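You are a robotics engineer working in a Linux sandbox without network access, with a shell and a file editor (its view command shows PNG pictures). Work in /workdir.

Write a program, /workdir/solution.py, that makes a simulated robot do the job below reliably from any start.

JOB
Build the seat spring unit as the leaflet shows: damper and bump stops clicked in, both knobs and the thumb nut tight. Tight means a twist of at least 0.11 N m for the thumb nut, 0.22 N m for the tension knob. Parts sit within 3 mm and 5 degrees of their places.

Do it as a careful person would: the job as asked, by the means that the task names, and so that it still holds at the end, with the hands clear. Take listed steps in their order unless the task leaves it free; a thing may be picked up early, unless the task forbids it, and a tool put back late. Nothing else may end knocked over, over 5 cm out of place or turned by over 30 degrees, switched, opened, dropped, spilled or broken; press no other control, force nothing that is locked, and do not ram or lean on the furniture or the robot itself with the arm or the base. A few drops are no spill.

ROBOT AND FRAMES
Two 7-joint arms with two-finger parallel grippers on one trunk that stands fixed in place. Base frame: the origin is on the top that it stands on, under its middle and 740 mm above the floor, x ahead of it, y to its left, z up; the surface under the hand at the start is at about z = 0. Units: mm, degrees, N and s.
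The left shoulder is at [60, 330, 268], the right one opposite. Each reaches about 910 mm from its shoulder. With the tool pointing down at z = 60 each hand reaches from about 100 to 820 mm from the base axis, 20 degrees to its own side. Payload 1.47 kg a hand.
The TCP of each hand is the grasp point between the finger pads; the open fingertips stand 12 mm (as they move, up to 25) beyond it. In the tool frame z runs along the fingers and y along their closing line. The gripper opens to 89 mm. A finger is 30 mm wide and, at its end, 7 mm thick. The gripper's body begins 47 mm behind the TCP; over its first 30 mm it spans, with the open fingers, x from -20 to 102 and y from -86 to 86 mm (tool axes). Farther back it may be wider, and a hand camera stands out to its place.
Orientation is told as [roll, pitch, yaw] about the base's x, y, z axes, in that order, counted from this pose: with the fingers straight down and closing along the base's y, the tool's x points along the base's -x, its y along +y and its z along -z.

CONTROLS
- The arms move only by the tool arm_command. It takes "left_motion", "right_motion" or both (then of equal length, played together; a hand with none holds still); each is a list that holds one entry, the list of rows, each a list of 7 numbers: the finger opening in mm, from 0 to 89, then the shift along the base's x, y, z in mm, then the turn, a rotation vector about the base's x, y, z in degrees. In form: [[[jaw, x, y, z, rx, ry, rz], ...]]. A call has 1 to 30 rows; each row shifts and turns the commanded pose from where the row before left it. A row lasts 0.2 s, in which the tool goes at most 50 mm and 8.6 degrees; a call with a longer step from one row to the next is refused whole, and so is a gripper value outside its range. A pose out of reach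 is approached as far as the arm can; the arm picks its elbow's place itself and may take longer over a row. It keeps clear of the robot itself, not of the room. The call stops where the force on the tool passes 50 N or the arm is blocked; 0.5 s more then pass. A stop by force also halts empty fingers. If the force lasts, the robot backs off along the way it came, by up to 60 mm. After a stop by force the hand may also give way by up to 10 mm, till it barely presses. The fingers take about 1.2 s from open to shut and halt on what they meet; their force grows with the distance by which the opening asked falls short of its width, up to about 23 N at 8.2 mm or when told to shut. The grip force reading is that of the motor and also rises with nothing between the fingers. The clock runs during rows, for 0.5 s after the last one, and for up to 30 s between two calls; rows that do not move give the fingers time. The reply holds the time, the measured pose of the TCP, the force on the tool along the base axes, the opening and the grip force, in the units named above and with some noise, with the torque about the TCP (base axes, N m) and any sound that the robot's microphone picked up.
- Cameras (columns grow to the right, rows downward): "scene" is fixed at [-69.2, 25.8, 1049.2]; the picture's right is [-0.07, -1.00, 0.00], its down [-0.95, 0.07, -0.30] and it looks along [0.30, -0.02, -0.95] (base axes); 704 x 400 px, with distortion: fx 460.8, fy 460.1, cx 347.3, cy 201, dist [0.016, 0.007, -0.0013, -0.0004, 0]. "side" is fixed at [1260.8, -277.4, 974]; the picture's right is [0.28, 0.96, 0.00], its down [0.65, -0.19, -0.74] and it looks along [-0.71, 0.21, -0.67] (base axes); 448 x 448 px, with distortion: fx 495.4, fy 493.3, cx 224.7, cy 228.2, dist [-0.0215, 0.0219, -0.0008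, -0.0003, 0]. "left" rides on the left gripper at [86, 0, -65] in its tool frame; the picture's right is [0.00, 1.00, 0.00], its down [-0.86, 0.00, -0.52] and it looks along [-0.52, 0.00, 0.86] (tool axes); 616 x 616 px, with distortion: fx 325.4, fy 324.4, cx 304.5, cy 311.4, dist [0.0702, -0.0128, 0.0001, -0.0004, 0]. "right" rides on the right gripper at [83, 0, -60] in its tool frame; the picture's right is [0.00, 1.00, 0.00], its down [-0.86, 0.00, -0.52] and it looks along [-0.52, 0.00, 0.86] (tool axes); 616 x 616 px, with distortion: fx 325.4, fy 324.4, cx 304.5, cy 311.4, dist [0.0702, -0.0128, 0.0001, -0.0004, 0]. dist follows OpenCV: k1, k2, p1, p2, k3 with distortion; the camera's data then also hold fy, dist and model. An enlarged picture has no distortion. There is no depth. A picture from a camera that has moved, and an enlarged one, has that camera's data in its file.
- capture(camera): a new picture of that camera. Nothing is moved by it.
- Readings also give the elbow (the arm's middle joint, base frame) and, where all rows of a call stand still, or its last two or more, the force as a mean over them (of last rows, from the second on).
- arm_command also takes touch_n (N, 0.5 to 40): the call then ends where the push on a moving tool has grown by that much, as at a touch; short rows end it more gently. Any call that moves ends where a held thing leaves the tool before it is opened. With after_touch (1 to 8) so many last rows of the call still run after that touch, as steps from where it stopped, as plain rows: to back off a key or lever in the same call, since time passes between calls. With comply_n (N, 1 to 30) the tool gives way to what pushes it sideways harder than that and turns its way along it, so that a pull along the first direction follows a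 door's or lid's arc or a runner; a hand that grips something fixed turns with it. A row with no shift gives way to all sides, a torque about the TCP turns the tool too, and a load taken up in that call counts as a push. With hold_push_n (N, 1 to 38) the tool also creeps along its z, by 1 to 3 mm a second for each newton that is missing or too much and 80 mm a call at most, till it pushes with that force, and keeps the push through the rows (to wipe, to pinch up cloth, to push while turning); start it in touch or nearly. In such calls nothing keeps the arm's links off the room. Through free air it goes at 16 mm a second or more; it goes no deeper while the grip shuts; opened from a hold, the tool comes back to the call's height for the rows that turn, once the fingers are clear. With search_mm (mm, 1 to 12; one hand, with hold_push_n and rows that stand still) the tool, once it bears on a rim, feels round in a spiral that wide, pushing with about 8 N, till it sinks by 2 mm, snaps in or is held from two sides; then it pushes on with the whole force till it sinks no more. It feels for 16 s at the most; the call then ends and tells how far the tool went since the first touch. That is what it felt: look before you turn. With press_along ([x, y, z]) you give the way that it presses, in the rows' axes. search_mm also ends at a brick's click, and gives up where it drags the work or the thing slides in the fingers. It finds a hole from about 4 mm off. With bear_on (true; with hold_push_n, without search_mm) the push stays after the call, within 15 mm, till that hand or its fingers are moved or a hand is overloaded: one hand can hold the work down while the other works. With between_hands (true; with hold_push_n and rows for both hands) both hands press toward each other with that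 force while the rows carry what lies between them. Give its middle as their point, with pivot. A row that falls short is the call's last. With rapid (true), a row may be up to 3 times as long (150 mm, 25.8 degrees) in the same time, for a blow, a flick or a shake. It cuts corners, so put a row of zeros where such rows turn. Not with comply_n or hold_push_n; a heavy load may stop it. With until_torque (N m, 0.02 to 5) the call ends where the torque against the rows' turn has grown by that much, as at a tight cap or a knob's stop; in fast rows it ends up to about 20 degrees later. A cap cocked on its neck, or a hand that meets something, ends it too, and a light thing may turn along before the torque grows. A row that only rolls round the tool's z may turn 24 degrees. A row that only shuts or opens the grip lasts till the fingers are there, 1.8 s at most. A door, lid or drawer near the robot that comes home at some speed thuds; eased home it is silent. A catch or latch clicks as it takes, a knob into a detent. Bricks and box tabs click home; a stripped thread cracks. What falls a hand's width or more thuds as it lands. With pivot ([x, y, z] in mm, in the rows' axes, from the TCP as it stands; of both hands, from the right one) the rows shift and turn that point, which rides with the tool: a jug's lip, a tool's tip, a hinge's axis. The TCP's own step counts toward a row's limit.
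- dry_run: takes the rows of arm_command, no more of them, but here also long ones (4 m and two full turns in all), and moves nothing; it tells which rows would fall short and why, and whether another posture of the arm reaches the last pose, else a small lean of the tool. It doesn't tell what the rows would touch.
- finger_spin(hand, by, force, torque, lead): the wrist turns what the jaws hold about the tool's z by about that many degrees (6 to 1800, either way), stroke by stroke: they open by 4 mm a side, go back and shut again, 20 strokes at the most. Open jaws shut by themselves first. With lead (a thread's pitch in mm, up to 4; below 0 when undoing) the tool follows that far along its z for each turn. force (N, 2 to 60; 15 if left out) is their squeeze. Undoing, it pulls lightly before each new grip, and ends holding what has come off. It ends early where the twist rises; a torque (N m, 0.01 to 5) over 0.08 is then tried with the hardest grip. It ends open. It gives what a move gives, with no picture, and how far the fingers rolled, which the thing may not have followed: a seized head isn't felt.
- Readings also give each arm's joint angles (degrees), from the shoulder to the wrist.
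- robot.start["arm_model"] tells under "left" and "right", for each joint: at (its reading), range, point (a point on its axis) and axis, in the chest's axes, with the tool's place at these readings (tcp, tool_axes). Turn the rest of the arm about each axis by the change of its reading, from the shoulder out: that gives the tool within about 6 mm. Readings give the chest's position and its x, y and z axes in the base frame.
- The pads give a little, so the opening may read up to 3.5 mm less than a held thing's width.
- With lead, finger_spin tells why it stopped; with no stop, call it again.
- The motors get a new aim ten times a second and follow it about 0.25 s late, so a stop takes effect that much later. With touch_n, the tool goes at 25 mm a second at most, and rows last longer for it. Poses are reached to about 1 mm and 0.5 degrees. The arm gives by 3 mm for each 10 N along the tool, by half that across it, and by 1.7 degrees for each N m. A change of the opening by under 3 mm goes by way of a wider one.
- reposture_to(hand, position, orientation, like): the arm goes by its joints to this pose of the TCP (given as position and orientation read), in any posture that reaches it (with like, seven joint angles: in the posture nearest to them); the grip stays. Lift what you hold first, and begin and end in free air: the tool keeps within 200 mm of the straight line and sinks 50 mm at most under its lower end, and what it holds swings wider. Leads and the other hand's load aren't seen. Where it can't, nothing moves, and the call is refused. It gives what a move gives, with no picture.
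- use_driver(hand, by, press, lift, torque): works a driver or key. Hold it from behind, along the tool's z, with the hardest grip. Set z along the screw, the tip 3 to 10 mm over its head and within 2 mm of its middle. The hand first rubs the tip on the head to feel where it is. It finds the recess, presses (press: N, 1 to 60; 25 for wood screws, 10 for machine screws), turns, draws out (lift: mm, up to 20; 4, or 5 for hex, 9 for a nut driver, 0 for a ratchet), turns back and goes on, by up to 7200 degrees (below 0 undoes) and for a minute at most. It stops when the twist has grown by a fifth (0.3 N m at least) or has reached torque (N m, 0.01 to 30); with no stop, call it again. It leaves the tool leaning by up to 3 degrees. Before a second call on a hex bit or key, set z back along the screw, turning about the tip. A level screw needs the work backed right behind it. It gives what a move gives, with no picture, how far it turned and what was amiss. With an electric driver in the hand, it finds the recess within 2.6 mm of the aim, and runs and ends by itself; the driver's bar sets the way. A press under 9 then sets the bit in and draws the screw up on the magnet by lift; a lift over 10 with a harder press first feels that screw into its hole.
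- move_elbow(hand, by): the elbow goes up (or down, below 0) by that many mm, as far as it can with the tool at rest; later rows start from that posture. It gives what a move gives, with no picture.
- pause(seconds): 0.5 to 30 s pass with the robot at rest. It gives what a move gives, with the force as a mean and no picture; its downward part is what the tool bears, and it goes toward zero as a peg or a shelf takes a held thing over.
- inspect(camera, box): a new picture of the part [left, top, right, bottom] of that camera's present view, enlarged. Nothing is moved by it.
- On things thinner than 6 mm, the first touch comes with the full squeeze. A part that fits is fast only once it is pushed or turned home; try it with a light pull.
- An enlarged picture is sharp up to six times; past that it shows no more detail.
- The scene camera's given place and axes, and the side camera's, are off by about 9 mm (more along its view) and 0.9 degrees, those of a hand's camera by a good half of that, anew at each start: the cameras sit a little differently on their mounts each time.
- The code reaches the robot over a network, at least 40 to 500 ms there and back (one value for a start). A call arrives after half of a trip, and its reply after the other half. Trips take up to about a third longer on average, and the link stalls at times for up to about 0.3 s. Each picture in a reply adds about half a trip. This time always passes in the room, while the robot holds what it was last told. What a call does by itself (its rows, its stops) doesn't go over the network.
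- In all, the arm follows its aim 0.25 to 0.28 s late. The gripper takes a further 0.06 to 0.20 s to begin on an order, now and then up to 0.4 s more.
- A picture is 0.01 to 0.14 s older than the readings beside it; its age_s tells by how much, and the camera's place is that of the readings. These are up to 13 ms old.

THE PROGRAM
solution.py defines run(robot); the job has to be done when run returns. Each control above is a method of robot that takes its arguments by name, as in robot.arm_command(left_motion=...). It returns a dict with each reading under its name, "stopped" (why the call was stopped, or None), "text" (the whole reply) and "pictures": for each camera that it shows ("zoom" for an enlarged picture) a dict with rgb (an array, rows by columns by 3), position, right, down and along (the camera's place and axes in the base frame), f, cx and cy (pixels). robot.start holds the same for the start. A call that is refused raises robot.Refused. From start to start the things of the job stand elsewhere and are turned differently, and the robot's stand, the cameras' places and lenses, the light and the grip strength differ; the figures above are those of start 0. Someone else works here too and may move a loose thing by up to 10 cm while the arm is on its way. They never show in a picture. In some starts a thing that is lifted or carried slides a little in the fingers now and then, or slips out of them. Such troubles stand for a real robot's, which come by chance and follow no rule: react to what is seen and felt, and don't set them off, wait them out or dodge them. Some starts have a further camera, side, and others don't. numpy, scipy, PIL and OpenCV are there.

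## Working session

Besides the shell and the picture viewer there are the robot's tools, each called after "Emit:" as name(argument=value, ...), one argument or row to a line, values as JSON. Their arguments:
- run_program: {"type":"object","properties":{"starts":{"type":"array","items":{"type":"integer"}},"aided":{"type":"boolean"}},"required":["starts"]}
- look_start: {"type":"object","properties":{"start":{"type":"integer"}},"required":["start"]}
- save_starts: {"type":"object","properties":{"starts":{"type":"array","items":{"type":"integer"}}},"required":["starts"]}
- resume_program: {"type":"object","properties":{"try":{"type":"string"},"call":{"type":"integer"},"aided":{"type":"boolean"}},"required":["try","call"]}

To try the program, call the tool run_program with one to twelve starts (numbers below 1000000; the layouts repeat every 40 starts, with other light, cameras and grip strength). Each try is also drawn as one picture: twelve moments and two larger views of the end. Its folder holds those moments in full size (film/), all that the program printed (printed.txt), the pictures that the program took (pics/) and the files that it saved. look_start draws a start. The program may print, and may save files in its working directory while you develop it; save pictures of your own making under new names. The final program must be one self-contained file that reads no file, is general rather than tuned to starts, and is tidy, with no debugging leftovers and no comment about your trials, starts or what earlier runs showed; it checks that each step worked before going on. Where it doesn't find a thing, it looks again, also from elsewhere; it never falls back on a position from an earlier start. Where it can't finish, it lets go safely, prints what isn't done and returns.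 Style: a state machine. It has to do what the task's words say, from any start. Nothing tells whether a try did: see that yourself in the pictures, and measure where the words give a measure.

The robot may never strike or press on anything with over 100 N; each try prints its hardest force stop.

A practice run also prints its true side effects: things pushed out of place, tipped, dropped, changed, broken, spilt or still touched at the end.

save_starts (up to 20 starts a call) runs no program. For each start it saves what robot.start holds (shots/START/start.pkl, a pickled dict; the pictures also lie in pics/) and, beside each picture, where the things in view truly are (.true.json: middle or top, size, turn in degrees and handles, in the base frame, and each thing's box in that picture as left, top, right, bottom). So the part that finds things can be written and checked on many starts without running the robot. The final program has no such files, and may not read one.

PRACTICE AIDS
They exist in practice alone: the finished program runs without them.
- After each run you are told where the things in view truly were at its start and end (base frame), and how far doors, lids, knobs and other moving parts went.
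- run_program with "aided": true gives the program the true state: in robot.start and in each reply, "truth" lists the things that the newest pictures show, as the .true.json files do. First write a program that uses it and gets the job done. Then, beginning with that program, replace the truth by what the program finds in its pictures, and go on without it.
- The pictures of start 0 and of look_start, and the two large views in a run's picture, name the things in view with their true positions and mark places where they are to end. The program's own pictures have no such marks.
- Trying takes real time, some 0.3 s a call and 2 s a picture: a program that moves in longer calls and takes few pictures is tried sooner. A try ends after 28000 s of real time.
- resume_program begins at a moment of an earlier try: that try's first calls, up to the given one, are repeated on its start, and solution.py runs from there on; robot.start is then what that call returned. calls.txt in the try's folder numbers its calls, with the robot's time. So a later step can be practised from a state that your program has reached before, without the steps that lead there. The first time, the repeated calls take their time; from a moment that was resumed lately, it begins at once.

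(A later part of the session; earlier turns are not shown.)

```bash
cd /workdir; cat src/a_head.py src/e_arm.py
```

```text
"""Builds the seat spring unit with two arms, as a state machine.

Lengths are in mm, angles in degrees, forces in N; poses are 4x4 matrices in the base frame.
"""
import functools
import heapq
import itertools
from dataclasses import dataclass, field

import cv2
import numpy as np
from scipy.spatial.transform import Rotation

HANDS = ("left", "right")
X, Y, Z = np.eye(3)


class Trouble(Exception):
    """A step did not work out; the state machine decides how to go on."""


class Slipped(Trouble):
    """The part has left the fingers."""


class Declined(Trouble):
    """The robot would not make a move."""


# ---------------------------------------------------------------- poses

def unit(v):
    return v / np.maximum(np.linalg.norm(v, axis=-1, keepdims=True), 1e-9)


def pose(place=(0, 0, 0), turn=(0, 0, 0)):
    """The pose with this place and this rotation vector."""
    m = np.eye(4)
    m[:3, :3] = cv2.Rodrigues(np.radians(np.array(turn, float)))[0]
    m[:3, 3] = place
    return m


def apply(m, points):
    return np.asarray(points) @ m[:3, :3].T + m[:3, 3]


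def inverse(m):
    return np.linalg.inv(m)


def shifted(m, by):
    return pose(by) @ m


def turn_between(a, b):
    """The rotation vector, in base axes, that turns pose a into pose b."""
    return Rotation.from_matrix(b[:3, :3] @ a[:3, :3].T).as_rotvec(degrees=True)


def angle_between(u, v):
    return float(np.degrees(np.arccos(np.clip(unit(u) @ unit(v), -1, 1))))


def bearing(v):
    return float(np.degrees(np.arctan2(v[1], v[0])))


def wrap(angle, period=360):
    return (angle + period / 2) % period - period / 2


def tool_pose(place, yaw, pitch=0.0, roll=0.0):
    """The tool pose for an orientation as the robot tells it."""
    m = pose(place)
    m[:3, :3] = Rotation.from_euler("xyz", [roll, pitch, yaw], degrees=True).as_matrix() * [-1, 1, -1]
    return m


# ---------------------------------------------------------------- the arms

WIDE = 89


def finger_tip(width):
    """How far the fingertips stand beyond the TCP at this opening."""
    return np.sqrt(55 ** 2 - (width / 2 - 9.5) ** 2) - 30


def finger_spheres(width):
    """Spheres (x, y, z, radius) that fill the fingers, in the tool's frame."""
    tip, half = finger_tip(width), width / 2
    one = [(x, half + 3.5, tip - back, 3.5) for x in (-12, -6, 0, 6, 12) for back in (3.5, 8.5)]
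    one += [(x, half + 7, tip - back, 7) for x in (-9, 0, 9) for back in (17, 26, 35)]
    return np.r_[one, np.multiply(one, [1, -1, 1, 1])]


def hand_spheres(width):
    """Spheres that fill the hand behind the fingers."""
    knuckle = [np.interp(width, (0, 45, WIDE), column) for column in ((53, 73, 88), (-38, -51, -70))]
    link = np.linspace((width / 2 + 11, finger_tip(width) - 44), np.subtract(knuckle, (12, 0)), 3)
    link = np.r_[link, np.linspace(link[-1], (40, -100), 3)[1:]]
    spheres = [(x, side * y, z, 12) for x in (-6, 6) for side in (-1, 1) for y, z in link]
    spheres += [(0, y, -57, 10) for y in (-28, -14, 0, 14, 28)]
    spheres += [(x, y, -52, 6) for x in (-16, 16) for y in range(-32, 33, 8)]
    spheres += [(0, y, z, r) for y in (-24, 0, 24) for z, r in ((-80, 26), (-110, 31), (-140, 36))]
    spheres += [(0, 0, -175, 44), (-44, 0, -95, 19), (-44, 0, -112, 19)]
    return np.array(spheres)


def placed(poses, spheres):
    """The centres of the spheres for each of the poses."""
    return spheres[:, :3] @ poses[:, :3, :3].transpose(0, 2, 1) + poses[:, None, :3, 3]


class Chain:
    """The kinematics of one arm, worked out for many postures at once; joint angles are in radians."""

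    def __init__(self, model, chest, side):
        self.side, self.rest, self.limits = side, np.radians(model["at"]), np.radians(model["range"])
        self.points, self.axes = apply(chest, model["point"]), unit(np.array(model["axis"])) @ chest[:3, :3].T
        self.tool = pose(apply(chest, model["tcp"]))
        self.tool[:3, :3] = chest[:3, :3] @ Rotation.from_matrix(np.transpose(model["tool_axes"])).as_matrix()
        self.shoulder, self.crosses = self.points[1], np.cross(np.eye(3), self.axes[:, None])

    def forward(self, joints):
        """The tool's poses, and a point and the axis of each joint."""
        frames, points, axes = np.tile(np.eye(4), (len(joints), 1, 1)), [], []
        angles = (joints - self.rest).T[..., None, None]
        for point, axis, cross, angle in zip(self.points, self.axes, self.crosses, angles):
            points.append(frames[:, :3, :3] @ point + frames[:, :3, 3])
            axes.append(frames[:, :3, :3] @ axis)
            frames[:, :3, :3] = frames[:, :3, :3] @ (
                np.eye(3) + np.sin(angle) * cross + (1 - np.cos(angle)) * (cross @ cross))
            frames[:, :3, 3] = points[-1] - frames[:, :3, :3] @ point
        return frames @ self.tool, np.stack(points, 1), np.stack(axes, 1)

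    def solve(self, poses, seed=None):
        """Postures with the elbow up for the tool poses, and whether each is reached with room to spare."""
        if seed is None:
            out = poses[:, :3, 3] - 200 * poses[:, :3, 2] - self.shoulder
            azimuth = np.arctan2(out[:, 1], out[:, 0])
            yaw = np.arctan2(-poses[:, 1, 0] - poses[:, 0, 1], poses[:, 1, 1] - poses[:, 0, 0])
            seed = np.tile(np.radians([0, 0, 0, 110, 0, 70, 0.0]), (len(poses), 1))
            seed[:, 0] = -self.side * azimuth
            seed[:, 6] = wrap(self.side * (yaw - azimuth) - np.pi, 2 * np.pi)
        joints = np.array(np.broadcast_to(seed, (len(poses), 7)))
        miss, busy = np.zeros(len(poses)), np.arange(len(poses))
        for _ in range(25):
            tools, points, axes = self.forward(joints[busy])
            turn = Rotation.from_matrix(poses[busy, :3, :3] @ tools[:, :3, :3].transpose(0, 2, 1)).as_rotvec()
            error = np.c_[(poses[busy, :3, 3] - tools[:, :3, 3]) / 300, turn, -0.03 * joints[busy, 2]]
            slopes = np.concatenate([np.cross(axes, tools[:, None, :3, 3] - points) / 300, axes,
                                     np.zeros((len(busy), 7, 1)) + 0.03 * np.eye(7)[:, 2:3]], 2)
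            step = np.linalg.solve(slopes @ slopes.transpose(0, 2, 1) + 2e-4 * np.eye(7), slopes @ error[..., None])
            size = abs(step).max(1)
            joints[busy] = np.clip(joints[busy] + step[..., 0] * np.minimum(1, 0.4 / (size + 1e-9)), *self.limits.T)
            miss[busy] = 300 * np.linalg.norm(error[:, :6], axis=1)
            busy = busy[size[:, 0] > 1e-3]
            if not len(busy):
                break
        return joints, (miss < 1) & (self.spare(joints) > 8) & (self.stretch(joints) < 647.5)

    def spare(self, joints):
        """How many degrees the nearest joint is from the end of its range; those of the elbow count double."""
        return np.degrees(np.minimum(joints - self.limits[:, 0], self.limits[:, 1] - joints) * [1, 1, 1, 2, 1, 1, 1]).min(1)

    def stretch(self, joints):
        """The distance of the wrist from the shoulder."""
        return np.linalg.norm(self.forward(joints)[1][:, 5] - self.shoulder, axis=1)

    def spheres(self, joints):
        """The centres and radii of spheres that fill the arm from the elbow to the hand."""
        tools, points, axes = self.forward(joints)
        elbow, wrist, flange = points[:, 3], points[:, 5], tools[:, :3, 3] - 225 * tools[:, :3, 2]
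        forearm = [elbow + share * (wrist - elbow) for share in (0.25, 0.5, 0.75)]
        return np.stack([elbow, *forearm, wrist, flange], 1), np.array([75, 70, 62, 62, 66, 52.0])


class Arm:
    """One arm with its hand and camera. It moves clear of the things that it is told of."""

    def __init__(self, robot, name, things):
        start = robot.start
        chest = pose(start["chest position"])
        chest[:3, :3] = np.transpose(start["chest axes"])
        self.robot, self.name, self.things, self.side = robot, name, things, 1 if name == "left" else -1
        self.chain = Chain(start["arm_model"][name], chest, self.side)
        self.column = Thing("arm's foot", COLUMN, pose(self.chain.shoulder * [1, 1, 0]))
        things.append(self.column)
        self.other, self.load, self.hold, self.jaw, self.sounds = None, None, None, WIDE, ""
        self.read(start)
        picture = start["pictures"][name]
        camera = pose(picture["position"])
        camera[:3, :3] = Rotation.from_matrix(np.transpose([picture[k] for k in ("right", "down", "along")])).as_matrix()
        self.aim, self.mount, self.white = self.pose, inverse(self.pose) @ camera, np.ones(3)
        self.parked, self.keep_out, self.barred, self.poor_holds = False, self.outline(), [], []
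        self.ground = None  # the outline of the part of the table on which the things stood at first

    def read(self, reply):
        roll, pitch, yaw = reply[f"{self.name}_orientation"]
        self.pose = tool_pose(reply[f"{self.name}_position"], yaw, pitch, roll)
        self.joints = np.radians(reply[f"{self.name}_joint angles"])
        self.width, self.force = reply[f"{self.name}_width"], np.array(reply[f"{self.name}_ft_force"])
        self.text, self.stopped = reply["text"], reply["stopped"]
        self.sounds += str(reply.get("heard", ""))
        if self.load:
            self.load.pose = self.pose @ self.hold

    def call(self, control, **arguments):
        try:
            self.read(getattr(self.robot, control)(**arguments))
        except self.robot.Refused as refusal:
            raise Declined(f"{control} was refused: {refusal}") from refusal
        if self.load and (self.width < 8 or "left the tool" in str(self.stopped)):
            self.load = None
            raise Slipped("the part slipped out of the fingers")

    # Moving

    def rows(self, goal, step=40, turn=7):
        """Rows that take the aim straight to the goal."""
        shift, rotation = goal[:3, 3] - self.aim[:3, 3], turn_between(self.aim, goal)
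        count = int(np.ceil(max(np.linalg.norm(shift) / step, np.linalg.norm(rotation) / turn, 1e-6)))
        return [[float(self.jaw), *(shift / count).tolist(), *(rotation / count).tolist()]] * count

    def still(self, count):
        return [[float(self.jaw)] + [0.0] * 6] * count

    def play(self, rows, **options):
        """Plays the rows; tells whether they all ran."""
        for first in range(0, len(rows), 30):
            self.call("arm_command", **{f"{self.name}_motion": [rows[first:first + 30]]}, **options)
            if self.stopped:
                break
        return not self.stopped

    def glide(self, goal, step=40, **options):
        """Goes straight to the goal; tells whether it got there without a stop."""
        arrived = self.play(self.rows(goal, step) + self.still(1), **options)
        self.aim = goal if arrived and np.linalg.norm(goal[:3, 3] - self.pose[:3, 3]) < 4 else self.pose
        return arrived

    def settle(self, axes=(1, 1, 0)):
        """Makes up for what the tool, or its load, is off its aim; the arm takes its aims in whole millimetres."""
        point = self.hold[:3, 3] if self.load else np.zeros(3)
        for _ in range(2):
            miss = (apply(self.aim, point) - apply(self.pose, point)) * axes
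            if abs(miss).max() > 0.7:
                self.play([[float(self.jaw), *np.round(miss).tolist(), 0.0, 0.0, 0.0]] + self.still(2))

    def lift(self, by, step=40, **options):
        """Goes straight up, or down; tells whether it got there without a stop."""
        return self.glide(shifted(self.aim, (self.pose[2, 3] + by - self.aim[2, 3]) * Z), step, **options)

    def grip(self, jaw):
        if jaw != self.jaw:
            self.jaw = jaw
            self.play(self.still(2))

    def hand(self, jaw):
        """Spheres that fill the whole hand with its camera, with a margin behind the fingers."""
        camera = apply(self.mount, -13 * Z)
        stalk = np.c_[np.linspace(camera, (36, 0, -128), 4), (23, 14, 14, 14)]
        return np.r_[finger_spheres(jaw), np.r_[hand_spheres(jaw), stalk] + (0, 0, 0, 2)]

    def lowest(self, tools, jaw):
        """The height of the hand's lowest point for each of the tool poses."""
        hand = self.hand(jaw)
        return (placed(tools, hand)[..., 2] - hand[:, 3]).min(1)

    def room(self, joints, jaw, things=None, limit=30):
        """For each posture, how far the arm and the hand keep from the things and from the other arm."""
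        things = [thing for thing in (self.things if things is None else things) if thing is not self.load]
        tools, hand = self.chain.forward(joints)[0], self.hand(jaw)
        centres, (links, girths) = placed(tools, hand), self.chain.spheres(joints)
        gap = np.minimum(clearance(things, centres, hand[:, 3], limit),
                         clearance([thing for thing in things if thing is not self.column], links, girths, limit))
        gap = np.minimum(gap, (links[..., 2] - girths).min(1))
        gap = np.minimum(gap, (np.linalg.norm(links[..., :2] - POLE.middle[:2], axis=2) - girths).min(1) - 68)
        centres, radii = np.concatenate([centres, links], 1), np.r_[hand[:, 3], girths]
        for centre, radius in zip(*self.other.keep_out):
            gap = np.minimum(gap, (np.linalg.norm(centres - centre, axis=2) - radii).min(1) - radius)
        return gap

    def outline(self):
        """A few spheres round this arm as it stands, with the margin that the robot keeps from itself."""
        centres, radii = self.chain.spheres(self.joints[None])
        more = [(centres[0, 0] + self.chain.shoulder) / 2, *apply(self.pose, [(0, 0, -30), (25, 0, -110)])]
        foot = self.chain.shoulder - np.outer((0, 60, 120), Z)
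        return np.r_[centres[0], more, foot], np.r_[radii, 80, 70, 95, 100, 100, 100] + 25

    def raised(self, joints, height):
        """A posture near the given one with the TCP at least this high, or None."""
        tool = self.chain.forward(joints[None])[0][0]
        if tool[2, 3] >= height:
            return joints
        out = (tool[:3, 3] - self.chain.shoulder) * [1, 1, 0]
        pulls = (0, -60, -120, -180) if np.linalg.norm(out) > 260 else (120, 180, 60, 0)
        tries = np.array([shifted(tool, pull * unit(out) + (height - tool[2, 3]) * Z) for pull in pulls])
        postures, fine = self.chain.solve(tries, joints)
        return postures[fine.argmax()] if fine.any() else None

    def margins(self, joints):
        """For each posture, how far the arm and its load keep from everything, and how high they are."""
        gap, tools = self.room(joints, self.jaw), self.chain.forward(joints)[0]
        low = self.lowest(tools, self.jaw)
        if self.load:
            points = placed(tools @ self.hold, self.load.shape.spheres)
            gap = np.minimum(gap, clearance([t for t in self.things if t is not self.load], points, np.ones(1)))
            low = np.minimum(low, points[..., 2].min(1))
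        return gap, low

    def passable(self, path, margin):
        """Whether the postures keep so far from everything, and high, but for the two ends."""
        steps = np.linalg.norm(np.diff(placed(self.chain.forward(path)[0], 80 * np.eye(3)), axis=0), axis=2).max(1)
        gone = np.r_[0, np.cumsum(steps)]

        def enough(values, slope, plenty):
            ramp = np.minimum(values[0] + slope * gone, values[-1] + slope * (gone[-1] - gone))
            return (values >= np.minimum(ramp - 10 * slope - 1, plenty)).all()

        gap, low = self.margins(path)
        return enough(gap, 0.15, margin) and enough(low, 0.3, 90)

    def sidesteps(self, joints):
        """Postures near the given one that have the most room round them."""
        steps = [(*aside, up) for far in (50, 120) for aside in circle(far, count=8) for up in (0, 50, 130)]
        postures, fine = self.chain.solve(np.array([pose(step) for step in steps]) @ self.chain.forward(joints[None])[0], joints)
        room = np.min([self.margins(joints + share * (postures - joints))[0] for share in (0.2, 0.4, 0.7, 1)], 0)
        return postures[fine][np.argsort(-room[fine])[:8]]

    def ways(self, goal):
        """Gives lists of postures by which the arm might get to the goal posture, the lowest and plainest first."""
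        lifted = [[self.raised(end, height) for end in (self.joints, goal)] for height in (0, 170, 230, 300, 370, 430)]
        lifted = [pair for pair in lifted if pair[0] is not None and pair[1] is not None]
        yield from lifted
        detours, fine = self.chain.solve(np.array([self.around(azimuth, reach, 400) for azimuth in (0, -30, 35)
                                                   for reach in (420, 300)]))
        for detour, (first, last) in itertools.product(detours[fine], lifted):
            yield first, np.r_[detour[:6], (first[6] + last[6]) / 2], last
        for detour in detours[fine][:4:2]:
            for first in self.sidesteps(self.joints):
                yield first, np.r_[detour[:6], first[6]], lifted[-1][1]
            for last in self.sidesteps(goal):
                yield lifted[-1][0], np.r_[detour[:6], last[6]], last

    def route(self, goal, margin=22):
        """Postures that lead to the goal posture and keep so far from everything, or None."""
        for way in self.ways(goal):
            hops, path = [], []
            for a, b in itertools.pairwise([self.joints, *way, goal]):
                sweep = np.degrees(abs(b - a) * [1, 1, 1, 1, 0.6, 0.6, 0.4]).max()
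                hops += list(np.linspace(a, b, int(np.ceil(sweep / 70)) + 1)[1:])
                path += list(np.linspace(a, b, int(sweep / 1.5) + 2))
            if self.passable(np.array(path), margin):
                return hops
        return None

    def swing(self, goal, joints=None):
        """Goes to the goal through free air, once the other arm is out of the way."""
        self.other.park()
        self.travel(goal, joints)

    def travel(self, goal, joints=None):
        if joints is None:
            (joints,), (fine,) = self.chain.solve(goal[None])
            if not fine:
                raise Declined(f"out of the {self.name} arm's reach")
        hops = self.route(joints)
        hops = self.route(joints, 8) if hops is None else hops
        if hops is None:
            self.barred.append(joints)
            raise Declined(f"no free way for the {self.name} arm")
        self.parked = False
        for k, hop in enumerate(hops):
            self.hop(goal if k == len(hops) - 1 else self.chain.forward(hop[None])[0][0], hop)

    def hop(self, tool, joints):
        """Goes to the posture by the joints; where the robot declines that, in a straight line if that is free."""
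        angles = Rotation.from_matrix(tool[:3, :3] * [-1, 1, -1]).as_euler("xyz", degrees=True)
        try:
            self.call("reposture_to", hand=self.name, position=tool[:3, 3].tolist(), orientation=angles.tolist(),
                      like=np.degrees(joints).tolist())
            self.aim = self.pose if self.stopped else tool
        except Declined:
            note("declined", tool[:3, 3], np.degrees(joints))
            self.barred.append(joints)
            shares = np.linspace(0, 1, 40)
            line = np.array([pose(self.pose[:3, 3] + share * (tool - self.pose)[:3, 3], share * turn_between(self.pose, tool))
                             @ shifted(self.pose, -self.pose[:3, 3]) for share in shares])
            postures, fine = self.chain.solve(line, self.joints + shares[:, None] * (joints - self.joints))
            if not (fine[1:].all() and self.passable(postures, 10) and self.glide(tool) and self.aim is tool):
                raise
        if self.stopped:
            raise Trouble(f"the {self.name} arm was stopped: {self.stopped}")

    def around(self, azimuth, reach, height, pitch=0.0):
        """A tool pose told from the shoulder, with the azimuth counted toward the arm's own side."""
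        place = self.chain.shoulder * [1, 1, 0] + apply(pose(turn=self.side * azimuth * Z), [reach, 0, height])
        return tool_pose(place, self.side * (azimuth + 90), pitch)

    def park(self):
        """Takes the arm out of the other one's way."""
        if not self.parked:
            self.travel(self.around(75, 420, 520))
            self.parked, self.keep_out = True, self.outline()

    def strain(self, joints):
        """A cost for postures near the end of a joint's range or of the arm's reach, or near the robot's own body."""
        cost = np.maximum(40 - self.chain.spare(joints), 0) / 20 + np.maximum(self.chain.stretch(joints) - 615, 0) / 15
        links, girths = self.chain.spheres(joints)
        hand = self.hand(0)[-16:]
        centres = np.concatenate([links, placed(self.chain.forward(joints)[0], hand)], 1)
        for axis, least in ((self.other.chain.shoulder, 160), (POLE.middle, 85)):
            gaps = np.linalg.norm((centres - axis)[..., :2], axis=2) - np.r_[girths, hand[:, 3]]
            cost += np.maximum(least - gaps.min(1), 0) / 5
        for barred in self.barred:
            cost += np.maximum(12 - np.degrees(abs(joints - barred)[:, :4]).max(1), 0)
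        return cost

    def distrust(self, hold):
        """A cost for holds like those with which this arm has just had trouble."""
        return sum(2 * (abs(hold - poor)[:3, :3].max() < 0.2) + (abs(hold - poor).max() < 2) for poor in self.poor_holds)

    def ease(self, tools):
        """The least strain with which the arm gets to one of the tool poses."""
        joints, fine = self.chain.solve(tools)
        return self.strain(joints)[fine].min(initial=np.inf)

    # Looking

    def viewpoint(self, point, distance, screens, yaw=None):
        """A free pose that sees the point past the screens, with its posture and its cost; or None."""
        tries = np.array(list(itertools.product(range(0, 360, 20), (-30, -15, 0, 15, 30, 45), (1, 1.3, 1.7))))
        tools = np.array([tool_pose((0, 0, 0), turn, lean) for turn, lean, _ in tries])
        cameras = tools @ self.mount
        eyes = point - cameras[:, :3, 2] * distance * tries[:, 2:]
        tools[:, :3, 3] = eyes - cameras[:, :3, 3]
        joints, fine = self.chain.solve(tools)
        cost = self.strain(joints) + abs(tries[:, 1]) / 20 + 3 * (tries[:, 2] - 1)
        cost += abs(joints - self.joints).sum(1) / 4 if yaw is None else abs(wrap(tries[:, 0] - yaw)) / 25
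        fine &= (self.room(joints, self.jaw) > 25) & (self.lowest(tools, self.jaw) > 125) & (tools[:, 0, 3] > 60)
        queue = sorted((cost[k], k, False) for k in np.flatnonzero(fine))
        ring = point + np.c_[circle(12, count=6), np.zeros(6)]
        while queue:
            total, k, weighed = heapq.heappop(queue)
            if not weighed:
                hidden = np.any([thing.hides(ring, eyes[k]) for thing in screens], 0).mean()
                heapq.heappush(queue, (total + 12 * hidden, k, True))
            elif self.route(joints[k]) is not None:
                return tools[k], joints[k], total
        return None

    def look(self, point=None, size=None):
        """A picture from the hand's camera; with a point, an enlarged one of so many mm round it."""
        if point is None:
            picture = self.robot.capture(camera=self.name)["pictures"][self.name]
        else:
            whole = self.robot.start["pictures"][self.name]
            local = apply(inverse(self.pose @ self.mount), point)
            middle = local[:2] / local[2] * whole["f"] + [whole["cx"], whole["cy"]]
            width = len(whole["rgb"])
            half = np.clip(size / 2 / local[2] * whole["f"], width / 12, width / 2)
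            middle = np.clip(middle, half, width - half)
            box = np.round(np.r_[middle - half, middle + half]).astype(int).tolist()
            picture = self.robot.inspect(camera=self.name, box=box)["pictures"]["zoom"]
        return View(picture, self)
```

```bash
cd /workdir; cat src/h_job.py
```

```text
# ---------------------------------------------------------------- the job

PATIENCE = 40  # how many attempts one part gets


class Job:
    """The state machine. Each state is a method that gives the next state, or None at the end."""

    def __init__(self, robot):
        self.things = [Thing("clamp", CLAMP, pose()), Thing("pole", POLE, pose())]
        self.arms = [Arm(robot, name, self.things) for name in HANDS]
        self.arms[0].other, self.arms[1].other = self.arms[::-1]
        self.base = self.part = self.plan = self.goal = None
        self.views, self.blanks, self.doubted, self.trail, self.attempts = [], [], [], None, 0

    def run(self):
        state = self.survey
        while state:
            try:
                state = state()
            except Exception as trouble:
                note("TROUBLE", state.__name__, str(trouble)[:150] if isinstance(trouble, Trouble) else _tb.format_exc()[-900:])
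                print(f"{state.__name__}: {trouble}")
                self.attempts += 1
                if self.plan and not isinstance(trouble, Slipped):
                    self.plan.arm.poor_holds.append(self.plan.pinch.hold)
                if not self.base or self.attempts > PATIENCE:
                    state = self.finish
                elif isinstance(trouble, Declined) and state in (self.approach, self.carry):
                    state = self.adapt if self.plan.arm.load else self.choose
                else:
                    state = self.recover

    # What is known

    def parts(self, kind):
        return [thing for thing in self.things if thing.kind is kind]

    def open_seats(self, kind):
        return [seat for seat in kind.seats if not any(part.home and part.seat == seat for part in self.parts(kind))]

    def next_kind(self):
        return next((kind for kind in LEAFLET_ORDER if self.open_seats(kind)), None)

    def others(self, thing):
        return [other for other in self.things if other is not thing]

    def height_over_seat(self):
        return self.part.pose[2, 3] - self.goal[2, 3]

    def best_viewpoint(self, point, distance, screens):
        """The arm that sees the point best from about this far, and its pose and posture for that; or None."""
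        found = [(arm, *viewpoint) for arm in self.arms for viewpoint in [arm.viewpoint(point, distance, screens)] if viewpoint]
        return min(found, key=lambda entry: entry[3] + entry[0].parked)[:3] if found else None

    def close_up(self, arm, part, margin=40):
        return arm.look() if part.kind is BRACKET else arm.look(part.middle, 2 * part.shape.radius + margin)

    def two_sides(self, part):
        """Close views of a part from two sides, as far as they can be had."""
        core, screens = apply(part.pose, part.kind.core), self.others(part)
        viewpoint = self.best_viewpoint(core, 300 if part.kind is BRACKET else 250, screens)
        if not viewpoint:
            return []
        arm, tool, joints = viewpoint
        arm.grip(WIDE)
        arm.swing(tool, joints)
        views = [self.close_up(arm, part, 90)]
        viewpoint = arm.viewpoint(core, 250, screens, bearing(-tool[:, 0]) + 120)
        if viewpoint:
            arm.swing(*viewpoint[:2])
            views.append(self.close_up(arm, part, 90))
        return views

    # States: getting to know the table

    def survey(self):
        for arm in self.arms:
            arm.lift(max(0, 380 - arm.pose[2, 3]))
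        for azimuths in ((-45, -10), (25, 60)):
            for arm, azimuth in itertools.product(self.arms, azimuths):
                arm.swing(arm.around(azimuth, 470, 390, 15))
                self.views.append(arm.look())
            place = find_base(self.views)
            if place is not None:
                break
        else:
            raise Trouble("the base is nowhere to be seen")
        for arm in self.arms:
            place, _ = calibrate(arm, [view for view in self.views if view.arm is arm], place)
        self.base = Thing("base", BASE, place)
        self.things.append(self.base)
        self.spot_leaflet()
        return self.calibrate_cameras

    def spot_leaflet(self):
        place = find_leaflet(self.views, self.base.pose)
        if place is not None:
            self.things[:] = [thing for thing in self.things if thing.shape is not LEAFLET] + [Thing("leaflet", LEAFLET, place)]
        note("leaflet", None if place is None else (apply(place, 96.5 * X), bearing(place[:, 0])))

    def calibrate_cameras(self):
        for arm in self.arms[::-1]:
            for yaw, along in zip((45, 135, 225, 315), 2 * POSTS):
                point = apply(self.base.pose, [along, 0, 30])
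                viewpoint = arm.viewpoint(point, 290, self.others(self.base), bearing(self.base.pose[:, 0]) + yaw)
                if viewpoint:
                    arm.swing(*viewpoint[:2])
                    self.views.append(arm.look())
            self.base.pose, support = calibrate(arm, [view for view in self.views if view.arm is arm], self.base.pose)
            note("calibrated", arm.name, round(support, 2), self.base.pose[:3, 3], bearing(self.base.pose[:, 0]))
        self.spot_leaflet()
        return self.take_stock

    def take_stock(self):
        """Looks round, first where a lost part has been, until all the parts are found."""
        passes = [] if self.trail is None else [(self.trail, 140, 0.65), (self.trail, 320, 0.55)]
        for centres, reach, least in passes + [(self.base.middle[None], 480, 0.4), (self.base.middle[None], 750, 0.25)]:
            self.scan(centres, reach)
            self.forget_moved()
            self.spot_things(least)
            missing = [kind for kind in LEAFLET_ORDER if len(self.parts(kind)) < len(kind.seats)]
            note("missing", [kind.name for kind in missing], len(self.views))
            if not missing or reach > 300 and self.trail is not None and self.next_kind() not in missing:
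                break
        if self.trail is None:
            middles = [thing.middle[:2] for thing in self.things if thing.kind or thing.shape in (BASE, RACK, REST)]
            for arm in self.arms:
                arm.ground = cv2.convexHull(np.float32(middles))[:, 0].astype(float)
        return self.choose

    def forget_moved(self):
        """Forgets the loose things that the views do not show where they were."""
        for thing in [thing for thing in self.things if thing.name in FURNITURE or thing.kind and thing.seat is None]:
            colour, others = thing.kind.colour if thing.kind else FURNITURE[thing.name][1], self.others(thing)
            views = [view for view in showing(self.views, np.r_[thing.middle[:2], thing.top], others) if view.worth(thing.middle) > 0.5]
            if views and overlap(views, thing.shape, thing.pose, colour, others) < 0.2:
                note("forgot", thing.name, thing.middle)
                self.things[:] = others

    def scan(self, centres, reach):
        """Takes views of what has not yet been seen well of the table, so far round the centres."""
        points = np.c_[GRID[::25, ::25].reshape(-1, 2), np.full(GRID[::25, ::25, 0].size, 30)]
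        if self.trail is not None:
            nooks = list(itertools.product((-150, -100, -50, 0, 50, 100, 150), (-62, -38, 38, 62), (25,)))
            points = np.r_[points, apply(self.base.pose, nooks)]
        points = points[(np.linalg.norm((points[:, None] - centres)[..., :2], axis=2).min(1) < reach) & (points[:, 0] > 20)]
        points = points[clearance(self.things, points[:, None], np.zeros(1)) > 10]
        while True:
            for view in self.views:
                points = points[~(view.sees(points, self.things) & (view.worth(points) > 0.5))]
            points = points[np.array([not off_table(self.views, point, self.things) for point in points], bool)]
            if not len(points):
                return
            near = np.linalg.norm(points - points[:, None], axis=2) < 200
            group = points[near[near.sum(1).argmax()]]
            aim = min(group, key=lambda point: np.linalg.norm(point - group.mean(0)))
            viewpoint = self.best_viewpoint(aim, 360, self.things)
            points = points[np.linalg.norm(points - aim, axis=1) > (60 if viewpoint else 110)]
            if viewpoint:
                arm, tool, joints = viewpoint
                arm.swing(tool, joints)
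                self.views.append(arm.look())

    def spot_things(self, least):
        for item in ("rack", BRACKET, "rest", SPRING, CUP, DAMPER, BUFFER, KNOB, STOP, NUT, BUSH):
            found = []
            if item not in FURNITURE:
                count = len(item.seats) - len(self.parts(item))
                blanks = [place for kind, place in self.blanks if kind is item]
                found = find_parts(self.views, item, count, self.things, blanks, least, self.trail is not None) if count else []
            elif all(thing.name != item for thing in self.things):
                found = [thing for thing in [find_furniture(self.views, item, *FURNITURE[item], self.things)] if thing]
            for thing in found:
                note("found" if self.part is None else "again", thing.name, thing.middle, round(thing.tilt), round(getattr(thing, "score", 0), 2))
            self.things += found

    def look_over(self):
        """Finds out how a part lies, from two sides."""
        part = self.part
        core, views = apply(part.pose, part.kind.core), self.two_sides(part)
        if part.kind is BRACKET:
            place, score = examine_bracket(views, part.pose, self.others(part))
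        else:
            place, score = examine(views, part.kind, core, self.others(part), True)
        if score < 0.5:
            note("look_over failed", score)
            self.blanks.append((part.kind, core))
            self.attempts += 2
            if score > 0.3:
                part.pose = place
                return self.nudge
            if not self.views:
                return self.search
            self.things.remove(part)
            self.views += views
            return self.take_stock
        note("look_over", part.name, apply(place, part.shape.middle), round(angle_between(place[:3, 2], Z)), round(bearing(place[:3, 2])), score)
        part.pose, part.sure = place, True
        return self.choose

    def search(self):
        """Forgets where the part was, and all the old views."""
        if self.part:
            first = (self.plan.pick.tool if self.plan else self.part.pose)[:3, 3]
            self.trail = np.linspace(first, self.part.middle, 6)
            self.things[:] = self.others(self.part)
        self.views, self.plan, self.part = [], None, None
        self.attempts += 1
        for arm in self.arms:
            arm.grip(WIDE)
        return self.take_stock if self.attempts < PATIENCE else self.finish

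    # States: one part

    def choose(self):
        """Picks the next part in the leaflet's order, and the way to handle it."""
        kind = self.next_kind()
        parts = [part for part in self.parts(kind) if not part.home] if kind else []
        self.plan = self.part = None
        self.attempts += 1
        if not kind or self.attempts > PATIENCE:
            return self.finish
        if not parts:
            print(f"a {kind.name} is missing")
            self.trail, self.blanks = self.base.middle[None], []
            self.attempts += 8
            return self.search
        begun = [part for part in parts if part.seat is not None]
        doubtful = [part for part in parts if not part.sure]
        if begun:
            plans = [(plan_regrip(self.arms, begun[0]), begun[0])]
        elif doubtful:
            self.part = doubtful[0]
            return self.look_over
        else:
            plans = [(make_plan(self.arms, part, self.base, self.open_seats(kind)), part) for part in parts]
        plans = [pair for pair in plans if pair[0]]
        if not plans:
            print(f"no way to take the {kind.name}")
            self.part = (begun or parts)[0]
            self.attempts += 2
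            return self.nudge
        self.plan, self.part = min(plans, key=lambda pair: pair[0].cost + 4 * (pair[0].seat is None))
        if self.plan.cost > 32 and not begun and self.attempts % 3:
            return self.nudge
        self.part.pose, self.views = self.plan.pick.tool @ self.plan.pinch.before, []
        self.goal = self.plan.place.tool @ self.plan.pinch.hold
        note("plan", kind.name, self.plan.arm.name, self.plan.seat, round(self.plan.cost, 1), "lean", round(angle_between(self.plan.pinch.hold[:3, 2], -Z)), "drop", self.plan.place.drop)
        return self.approach

    def approach(self):
        """Hovers over the part and makes sure that it is still there."""
        plan, part, arm = self.plan, self.part, self.plan.arm
        arm.grip(plan.pinch.width + GAP)
        hover = shifted(plan.pick.tool, plan.pick.rise * Z)
        arm.swing(hover, plan.pick.joints)
        if part.seat is not None:
            return self.pick
        view, things = self.close_up(arm, part), self.others(part)
        spread = [4, 4, 0, 0, 0, 10 * (part.tilt > 10 or part.kind in (KNOB, BRACKET))]
        if part.kind is BRACKET and part.pose[2, 3] > 1:
            spread = [3, 3, 2, 3, 3, 2]
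        place, score = judged([view], part.kind, slid(view, part.shape, part.pose, things, 10)[0], things, spread)
        note("seen", place[:3, 3], place[:3, 3] - part.pose[:3, 3], round(angle_between(place[:3, 2], Z)), round(score, 2))
        if score > 0.5:
            part.pose = place
        elif all(np.linalg.norm(part.middle - doubted) > 5 for doubted in self.doubted):
            self.doubted.append(part.middle)
            return self.search
        else:
            return self.pick  # it has been looked for and found in the same place
        plan.pick = pick_station(arm, part, plan.pinch, place[None])
        return self.pick if plan.pick else self.choose

    def pick(self):
        plan, part, arm = self.plan, self.part, self.plan.arm
        arm.glide(shifted(plan.pick.tool, min(plan.pick.rise, 55) * Z))
        if arm.glide(plan.pick.tool, touch_n=6):
            arm.aim = plan.pick.tool
            arm.settle((1, 1, 1))
        elif arm.pose[2, 3] > plan.pick.tool[2, 3] + plan.pinch.slack:
            raise Trouble(f"the fingers met something on the way to the {part.name}")
        if part.seat is not None and part.kind in THREADS:
            return self.tighten
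        arm.grip(0)
        note("gripped", arm.width, arm.force)
        if abs(arm.width - plan.pinch.width + 1) > 3.5:
            raise Trouble(f"the fingers did not close on the {part.name} as they should")
        miss = apply(inverse(arm.pose), plan.pick.tool[:3, 3])
        arm.load, arm.hold, arm.sounds = part, shifted(plan.pinch.hold, miss * [1, 0, 1]), ""
        part.pose = arm.pose @ arm.hold
        if part.seat is not None:
            part.seat = None
            return self.insert
        if not arm.lift(plan.pick.rise):
            raise Trouble(f"the {part.name} is stuck")
        return self.carry

    def carry(self):
        """Takes the part to just above its place, and measures there how it sits in the fingers."""
        plan, part, arm = self.plan, self.part, self.plan.arm
        arm.swing(shifted(plan.place.tool, plan.place.rise * Z), plan.place.joints)
        self.goal = plan.place.tool @ plan.pinch.hold
        view = self.close_up(arm, part, 40)
        hold, support = find_hold(view, part.kind, arm.hold, [])
        note("held", (hold - arm.hold)[:3, 3], turn_between(arm.hold, hold), round(support, 2), arm.width)
        if support > 0.4:
            arm.hold, part.pose = hold, arm.pose @ hold
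        if np.linalg.norm(turn_between(arm.hold, plan.pinch.hold)) > 8:
            return self.adapt
        return self.set_down if plan.seat is None else self.line_up

    def adapt(self):
        """Finds a new way to the seat, or else to the table, for the part as it now sits in the fingers."""
        plan, part, arm = self.plan, self.part, self.plan.arm
        pinch = Pinch(arm.hold, plan.pinch.width, 0)
        place = plan.seat is not None and seat_station(arm, part, pinch, on_seat(part.kind, self.base, plan.seat))
        if not place:
            plan.seat, place = None, table_station(arm, part, pinch, [arm])
        note("adapt", plan.seat, place and place.cost)
        self.attempts += 1
        if self.attempts > PATIENCE:
            return self.finish
        plan.pinch, plan.place = pinch, place or plan.pick
        return self.carry

    def set_down(self):
        arm = self.plan.arm
        lowest = placed(self.goal[None], self.part.shape.spheres)[..., 2].min()
        self.goal = shifted(self.goal, max(-lowest, 0) * Z)
        arm.glide(shifted(self.goal, 12 * Z) @ inverse(arm.hold))
        arm.lift(-13, 2, touch_n=3)
        self.part.pose = shifted(arm.pose @ arm.hold, -self.height_over_seat() * Z)
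        self.part.sure = False
        self.let_go()
        return self.choose

    def let_go(self):
        plan, arm = self.plan, self.plan.arm
        arm.load = None
        arm.grip(plan.pinch.width + GAP)
        arm.lift(plan.place.tool[2, 3] + plan.place.rise - arm.pose[2, 3])

    def line_up(self):
        """Brings the part to just above its hole, post or rod."""
        plan, part, arm = self.plan, self.part, self.plan.arm
        place = refit_base(arm.look(), self.base.pose, assembly(self.things), self.things)
        change = place @ inverse(self.base.pose)
        note("base", place[:3, 3] - self.base.pose[:3, 3], turn_between(self.base.pose, place)[2].round(2))
        if abs(place - self.base.pose).max() > 4 or abs(turn_between(self.base.pose, place)[2]) > 2:
            for thing in assembly(self.things):
                thing.pose = change @ thing.pose
            return self.adapt
        self.goal = change @ self.goal
        if not arm.glide(shifted(self.goal, (part.kind.entry + 6 - self.goal[2, 3]) * Z) @ inverse(arm.hold)):
            raise Trouble(f"the {part.name} met something")
        arm.settle()
        note("over", (part.pose - self.goal)[:3, 3], turn_between(self.goal, part.pose))
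        return self.insert

    def lower(self, end):
        """Lowers the part till it is so high over its seat or gets no further; tells whether it got there."""
        arm = self.plan.arm
        for _ in range(5):
            before = self.height_over_seat()
            arm.lift(end - before - 1, 3 if before - end < 45 else 40, touch_n=9)
            note("down", (part_ := self.part.pose - self.goal)[:3, 3], arm.force, bool(arm.stopped), arm.sounds)
            if self.height_over_seat() < end + 1:
                return True
            if before - self.height_over_seat() < 0.7:
                break
        return False

    def insert(self):
        """Lowers the part into or over its counterpart, feeling for the way in where it bears on the rim."""
        plan, part, arm = self.plan, self.part, self.plan.arm
        kind = part.kind
        end = THREADS[kind][2] if kind in THREADS else plan.place.drop
        if not self.lower(end) and "snap" not in arm.sounds and not (kind in CLICKING and part.pose[2, 3] < kind.entry - 4):
            if self.height_over_seat() > end + 2.5:
                arm.play(arm.still(2), hold_push_n=10, search_mm=4, press_along=[0, 0, -1])
                arm.aim = arm.pose
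                note("searched", (part.pose - self.goal)[:3, 3], arm.force, arm.stopped, arm.sounds)
                self.lower(end)
        if part.pose[2, 3] > kind.entry - 2.5:
            raise Trouble(f"the {part.name} does not go in")
        return self.click if kind in CLICKING else self.release

    def click(self):
        """Pushes the part home; where no click is heard, a light pull tells whether it is fast."""
        arm = self.plan.arm
        if "snap" not in arm.sounds:
            arm.lift(-self.height_over_seat() - 7, 2, touch_n=18)
            note("pushed", (self.part.pose - self.goal)[:3, 3], arm.force, bool(arm.stopped), arm.sounds)
        if "snap" not in arm.sounds:
            arm.lift(-16, 1, touch_n=float(np.clip(28 - arm.force[2], 4, 28)))
            note("pushed", (self.part.pose - self.goal)[:3, 3], arm.force, bool(arm.stopped), arm.sounds)
        self.part.fast = "snap" in arm.sounds or not arm.lift(4, 1, touch_n=4)
        if not self.part.fast:
            print(f"the {self.part.name} has not clicked in")
            arm.poor_holds.append(self.plan.pinch.hold)
            arm.lift(-4, 1, touch_n=4)
        return self.release

    def release(self):
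        self.let_go()
        self.part.seat = self.plan.seat
        self.part.pose = shifted(self.goal, THREADS[self.part.kind][2] * Z) if self.part.kind in THREADS else self.goal
        return self.check

    def check(self):
        """Looks whether the part sits where it should; where that is not plain, from two more sides."""
        part, kind = self.part, self.part.kind
        views = [self.close_up(self.plan.arm, part)]
        place, score = examine_seated(views, part, self.others(part))
        note("check", place[:3, 3] - part.pose[:3, 3], round(score, 2))
        if 0.15 < score < 0.62:
            place, score = examine_seated(views + self.two_sides(part), part, self.others(part))
            note("check again", place[:3, 3] - part.pose[:3, 3], round(score, 2))
        if score < 0.5:
            print(f"the {kind.name} is not in its place")
            return self.search
        rise = (place - part.pose)[2, 3]
        part.pose = shifted(place, (part.pose - place)[:3, 3] * [1, 1, abs(rise) < (4.5 if kind in (SPRING, KNOB) else 3)])
        part.home = part.pose[2, 3] < kind.height + 3 and (part.fast or kind not in (*CLICKING, *THREADS))
        if part.home:
            self.attempts, self.blanks, self.doubted = 0, [], []
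            for arm in self.arms:
                arm.poor_holds.clear()
        return self.choose

    def tighten(self):
        """Screws the knob or the nut down until the twist shows that it is tight."""
        plan, part, arm = self.plan, self.part, self.plan.arm
        pitch, tight, _ = THREADS[part.kind]
        start = arm.pose[2, 3]
        for _ in range(6):
            arm.call("finger_spin", hand=arm.name, by=1800, torque=tight + 0.13, lead=pitch)
            note("spin", (arm.pose - plan.pick.tool)[:3, 3], arm.text.split("chest axes")[1][55:].replace("\n", " | "))
            if "stopped:" in arm.text:
                break
        part.fast = "rose to the torque" in arm.text
        part.pose = shifted(part.pose, max(arm.pose[2, 3] - start, part.kind.height - part.pose[2, 3]) * Z)
        arm.aim, arm.jaw = arm.pose, arm.width
        self.let_go()
        part.pose = part.pose @ pose(turn=bearing((inverse(part.pose) @ arm.pose @ plan.pinch.hold)[:, 0]) * Z)
        return self.check

    # States: when something went wrong, and at the end

    def nudge(self):
        """Pushes a part that cannot be taken, or not be made out, to where it has more room."""
        plan = self.plan = plan_nudge(self.arms, self.part) if self.part.seat is None else None
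        note("nudge", self.part.name, self.part.middle, plan and (plan.arm.name, round(plan.cost, 1), (plan.place.tool - plan.pick.tool)[:3, 3]))
        if plan:
            arm, push = plan.arm, (plan.place.tool - plan.pick.tool)[:3, 3]
            arm.poor_holds.append(plan.pinch.hold)
            arm.grip(0)
            arm.swing(shifted(plan.pick.tool, plan.pick.rise * Z), plan.pick.joints)
            arm.glide(shifted(plan.pick.tool, min(plan.pick.rise, self.part.top - plan.pick.tool[2, 3] + 35) * Z))
            if arm.glide(plan.pick.tool, touch_n=5):
                arm.glide(plan.place.tool, touch_n=8)
                arm.glide(shifted(arm.aim, -4 * unit(push)))
            arm.lift(plan.pick.tool[2, 3] + plan.pick.rise - arm.pose[2, 3])
            self.part.pose = shifted(self.part.pose, push)
        return self.search

    def recover(self):
        """Backs the hand out; goes on with the part if it is still in the fingers, or else looks for it."""
        if not self.plan:
            return self.search
        plan, arm = self.plan, self.plan.arm
        arm.aim = arm.pose
        if not arm.load:
            arm.grip(min(max(arm.width, plan.pinch.width) + GAP, WIDE))
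        if not arm.parked:
            hover = plan.place.tool[2, 3] + plan.place.rise if arm.load else 150
            arm.lift(max(hover - arm.pose[2, 3], 0))
        if arm.load and arm.distrust(plan.pinch.hold) > 8:
            plan.seat = None
            return self.adapt
        if arm.load:
            return self.carry
        if plan.seat is not None and np.linalg.norm((self.part.pose - self.goal)[:2, 3]) < 12:
            return self.release  # it may have fallen into its place
        return self.search

    def finish(self):
        """Puts back what a hand still holds, takes the arms away and tells what is not done."""
        for arm in self.arms:
            try:
                if arm.load:
                    arm.swing(shifted(self.plan.pick.tool, self.plan.pick.rise * Z), self.plan.pick.joints)
                    arm.glide(self.plan.pick.tool, touch_n=4)
                    arm.load = None
                    arm.grip(self.plan.pinch.width + GAP)
                    arm.lift(self.plan.pick.rise)
                arm.park()
            except Trouble as trouble:
                print(trouble)
        for kind in LEAFLET_ORDER:
            if self.open_seats(kind):
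                print(f"not done: {len(self.open_seats(kind))} x {kind.name}")


def run(robot):
    Job(robot).run()
```

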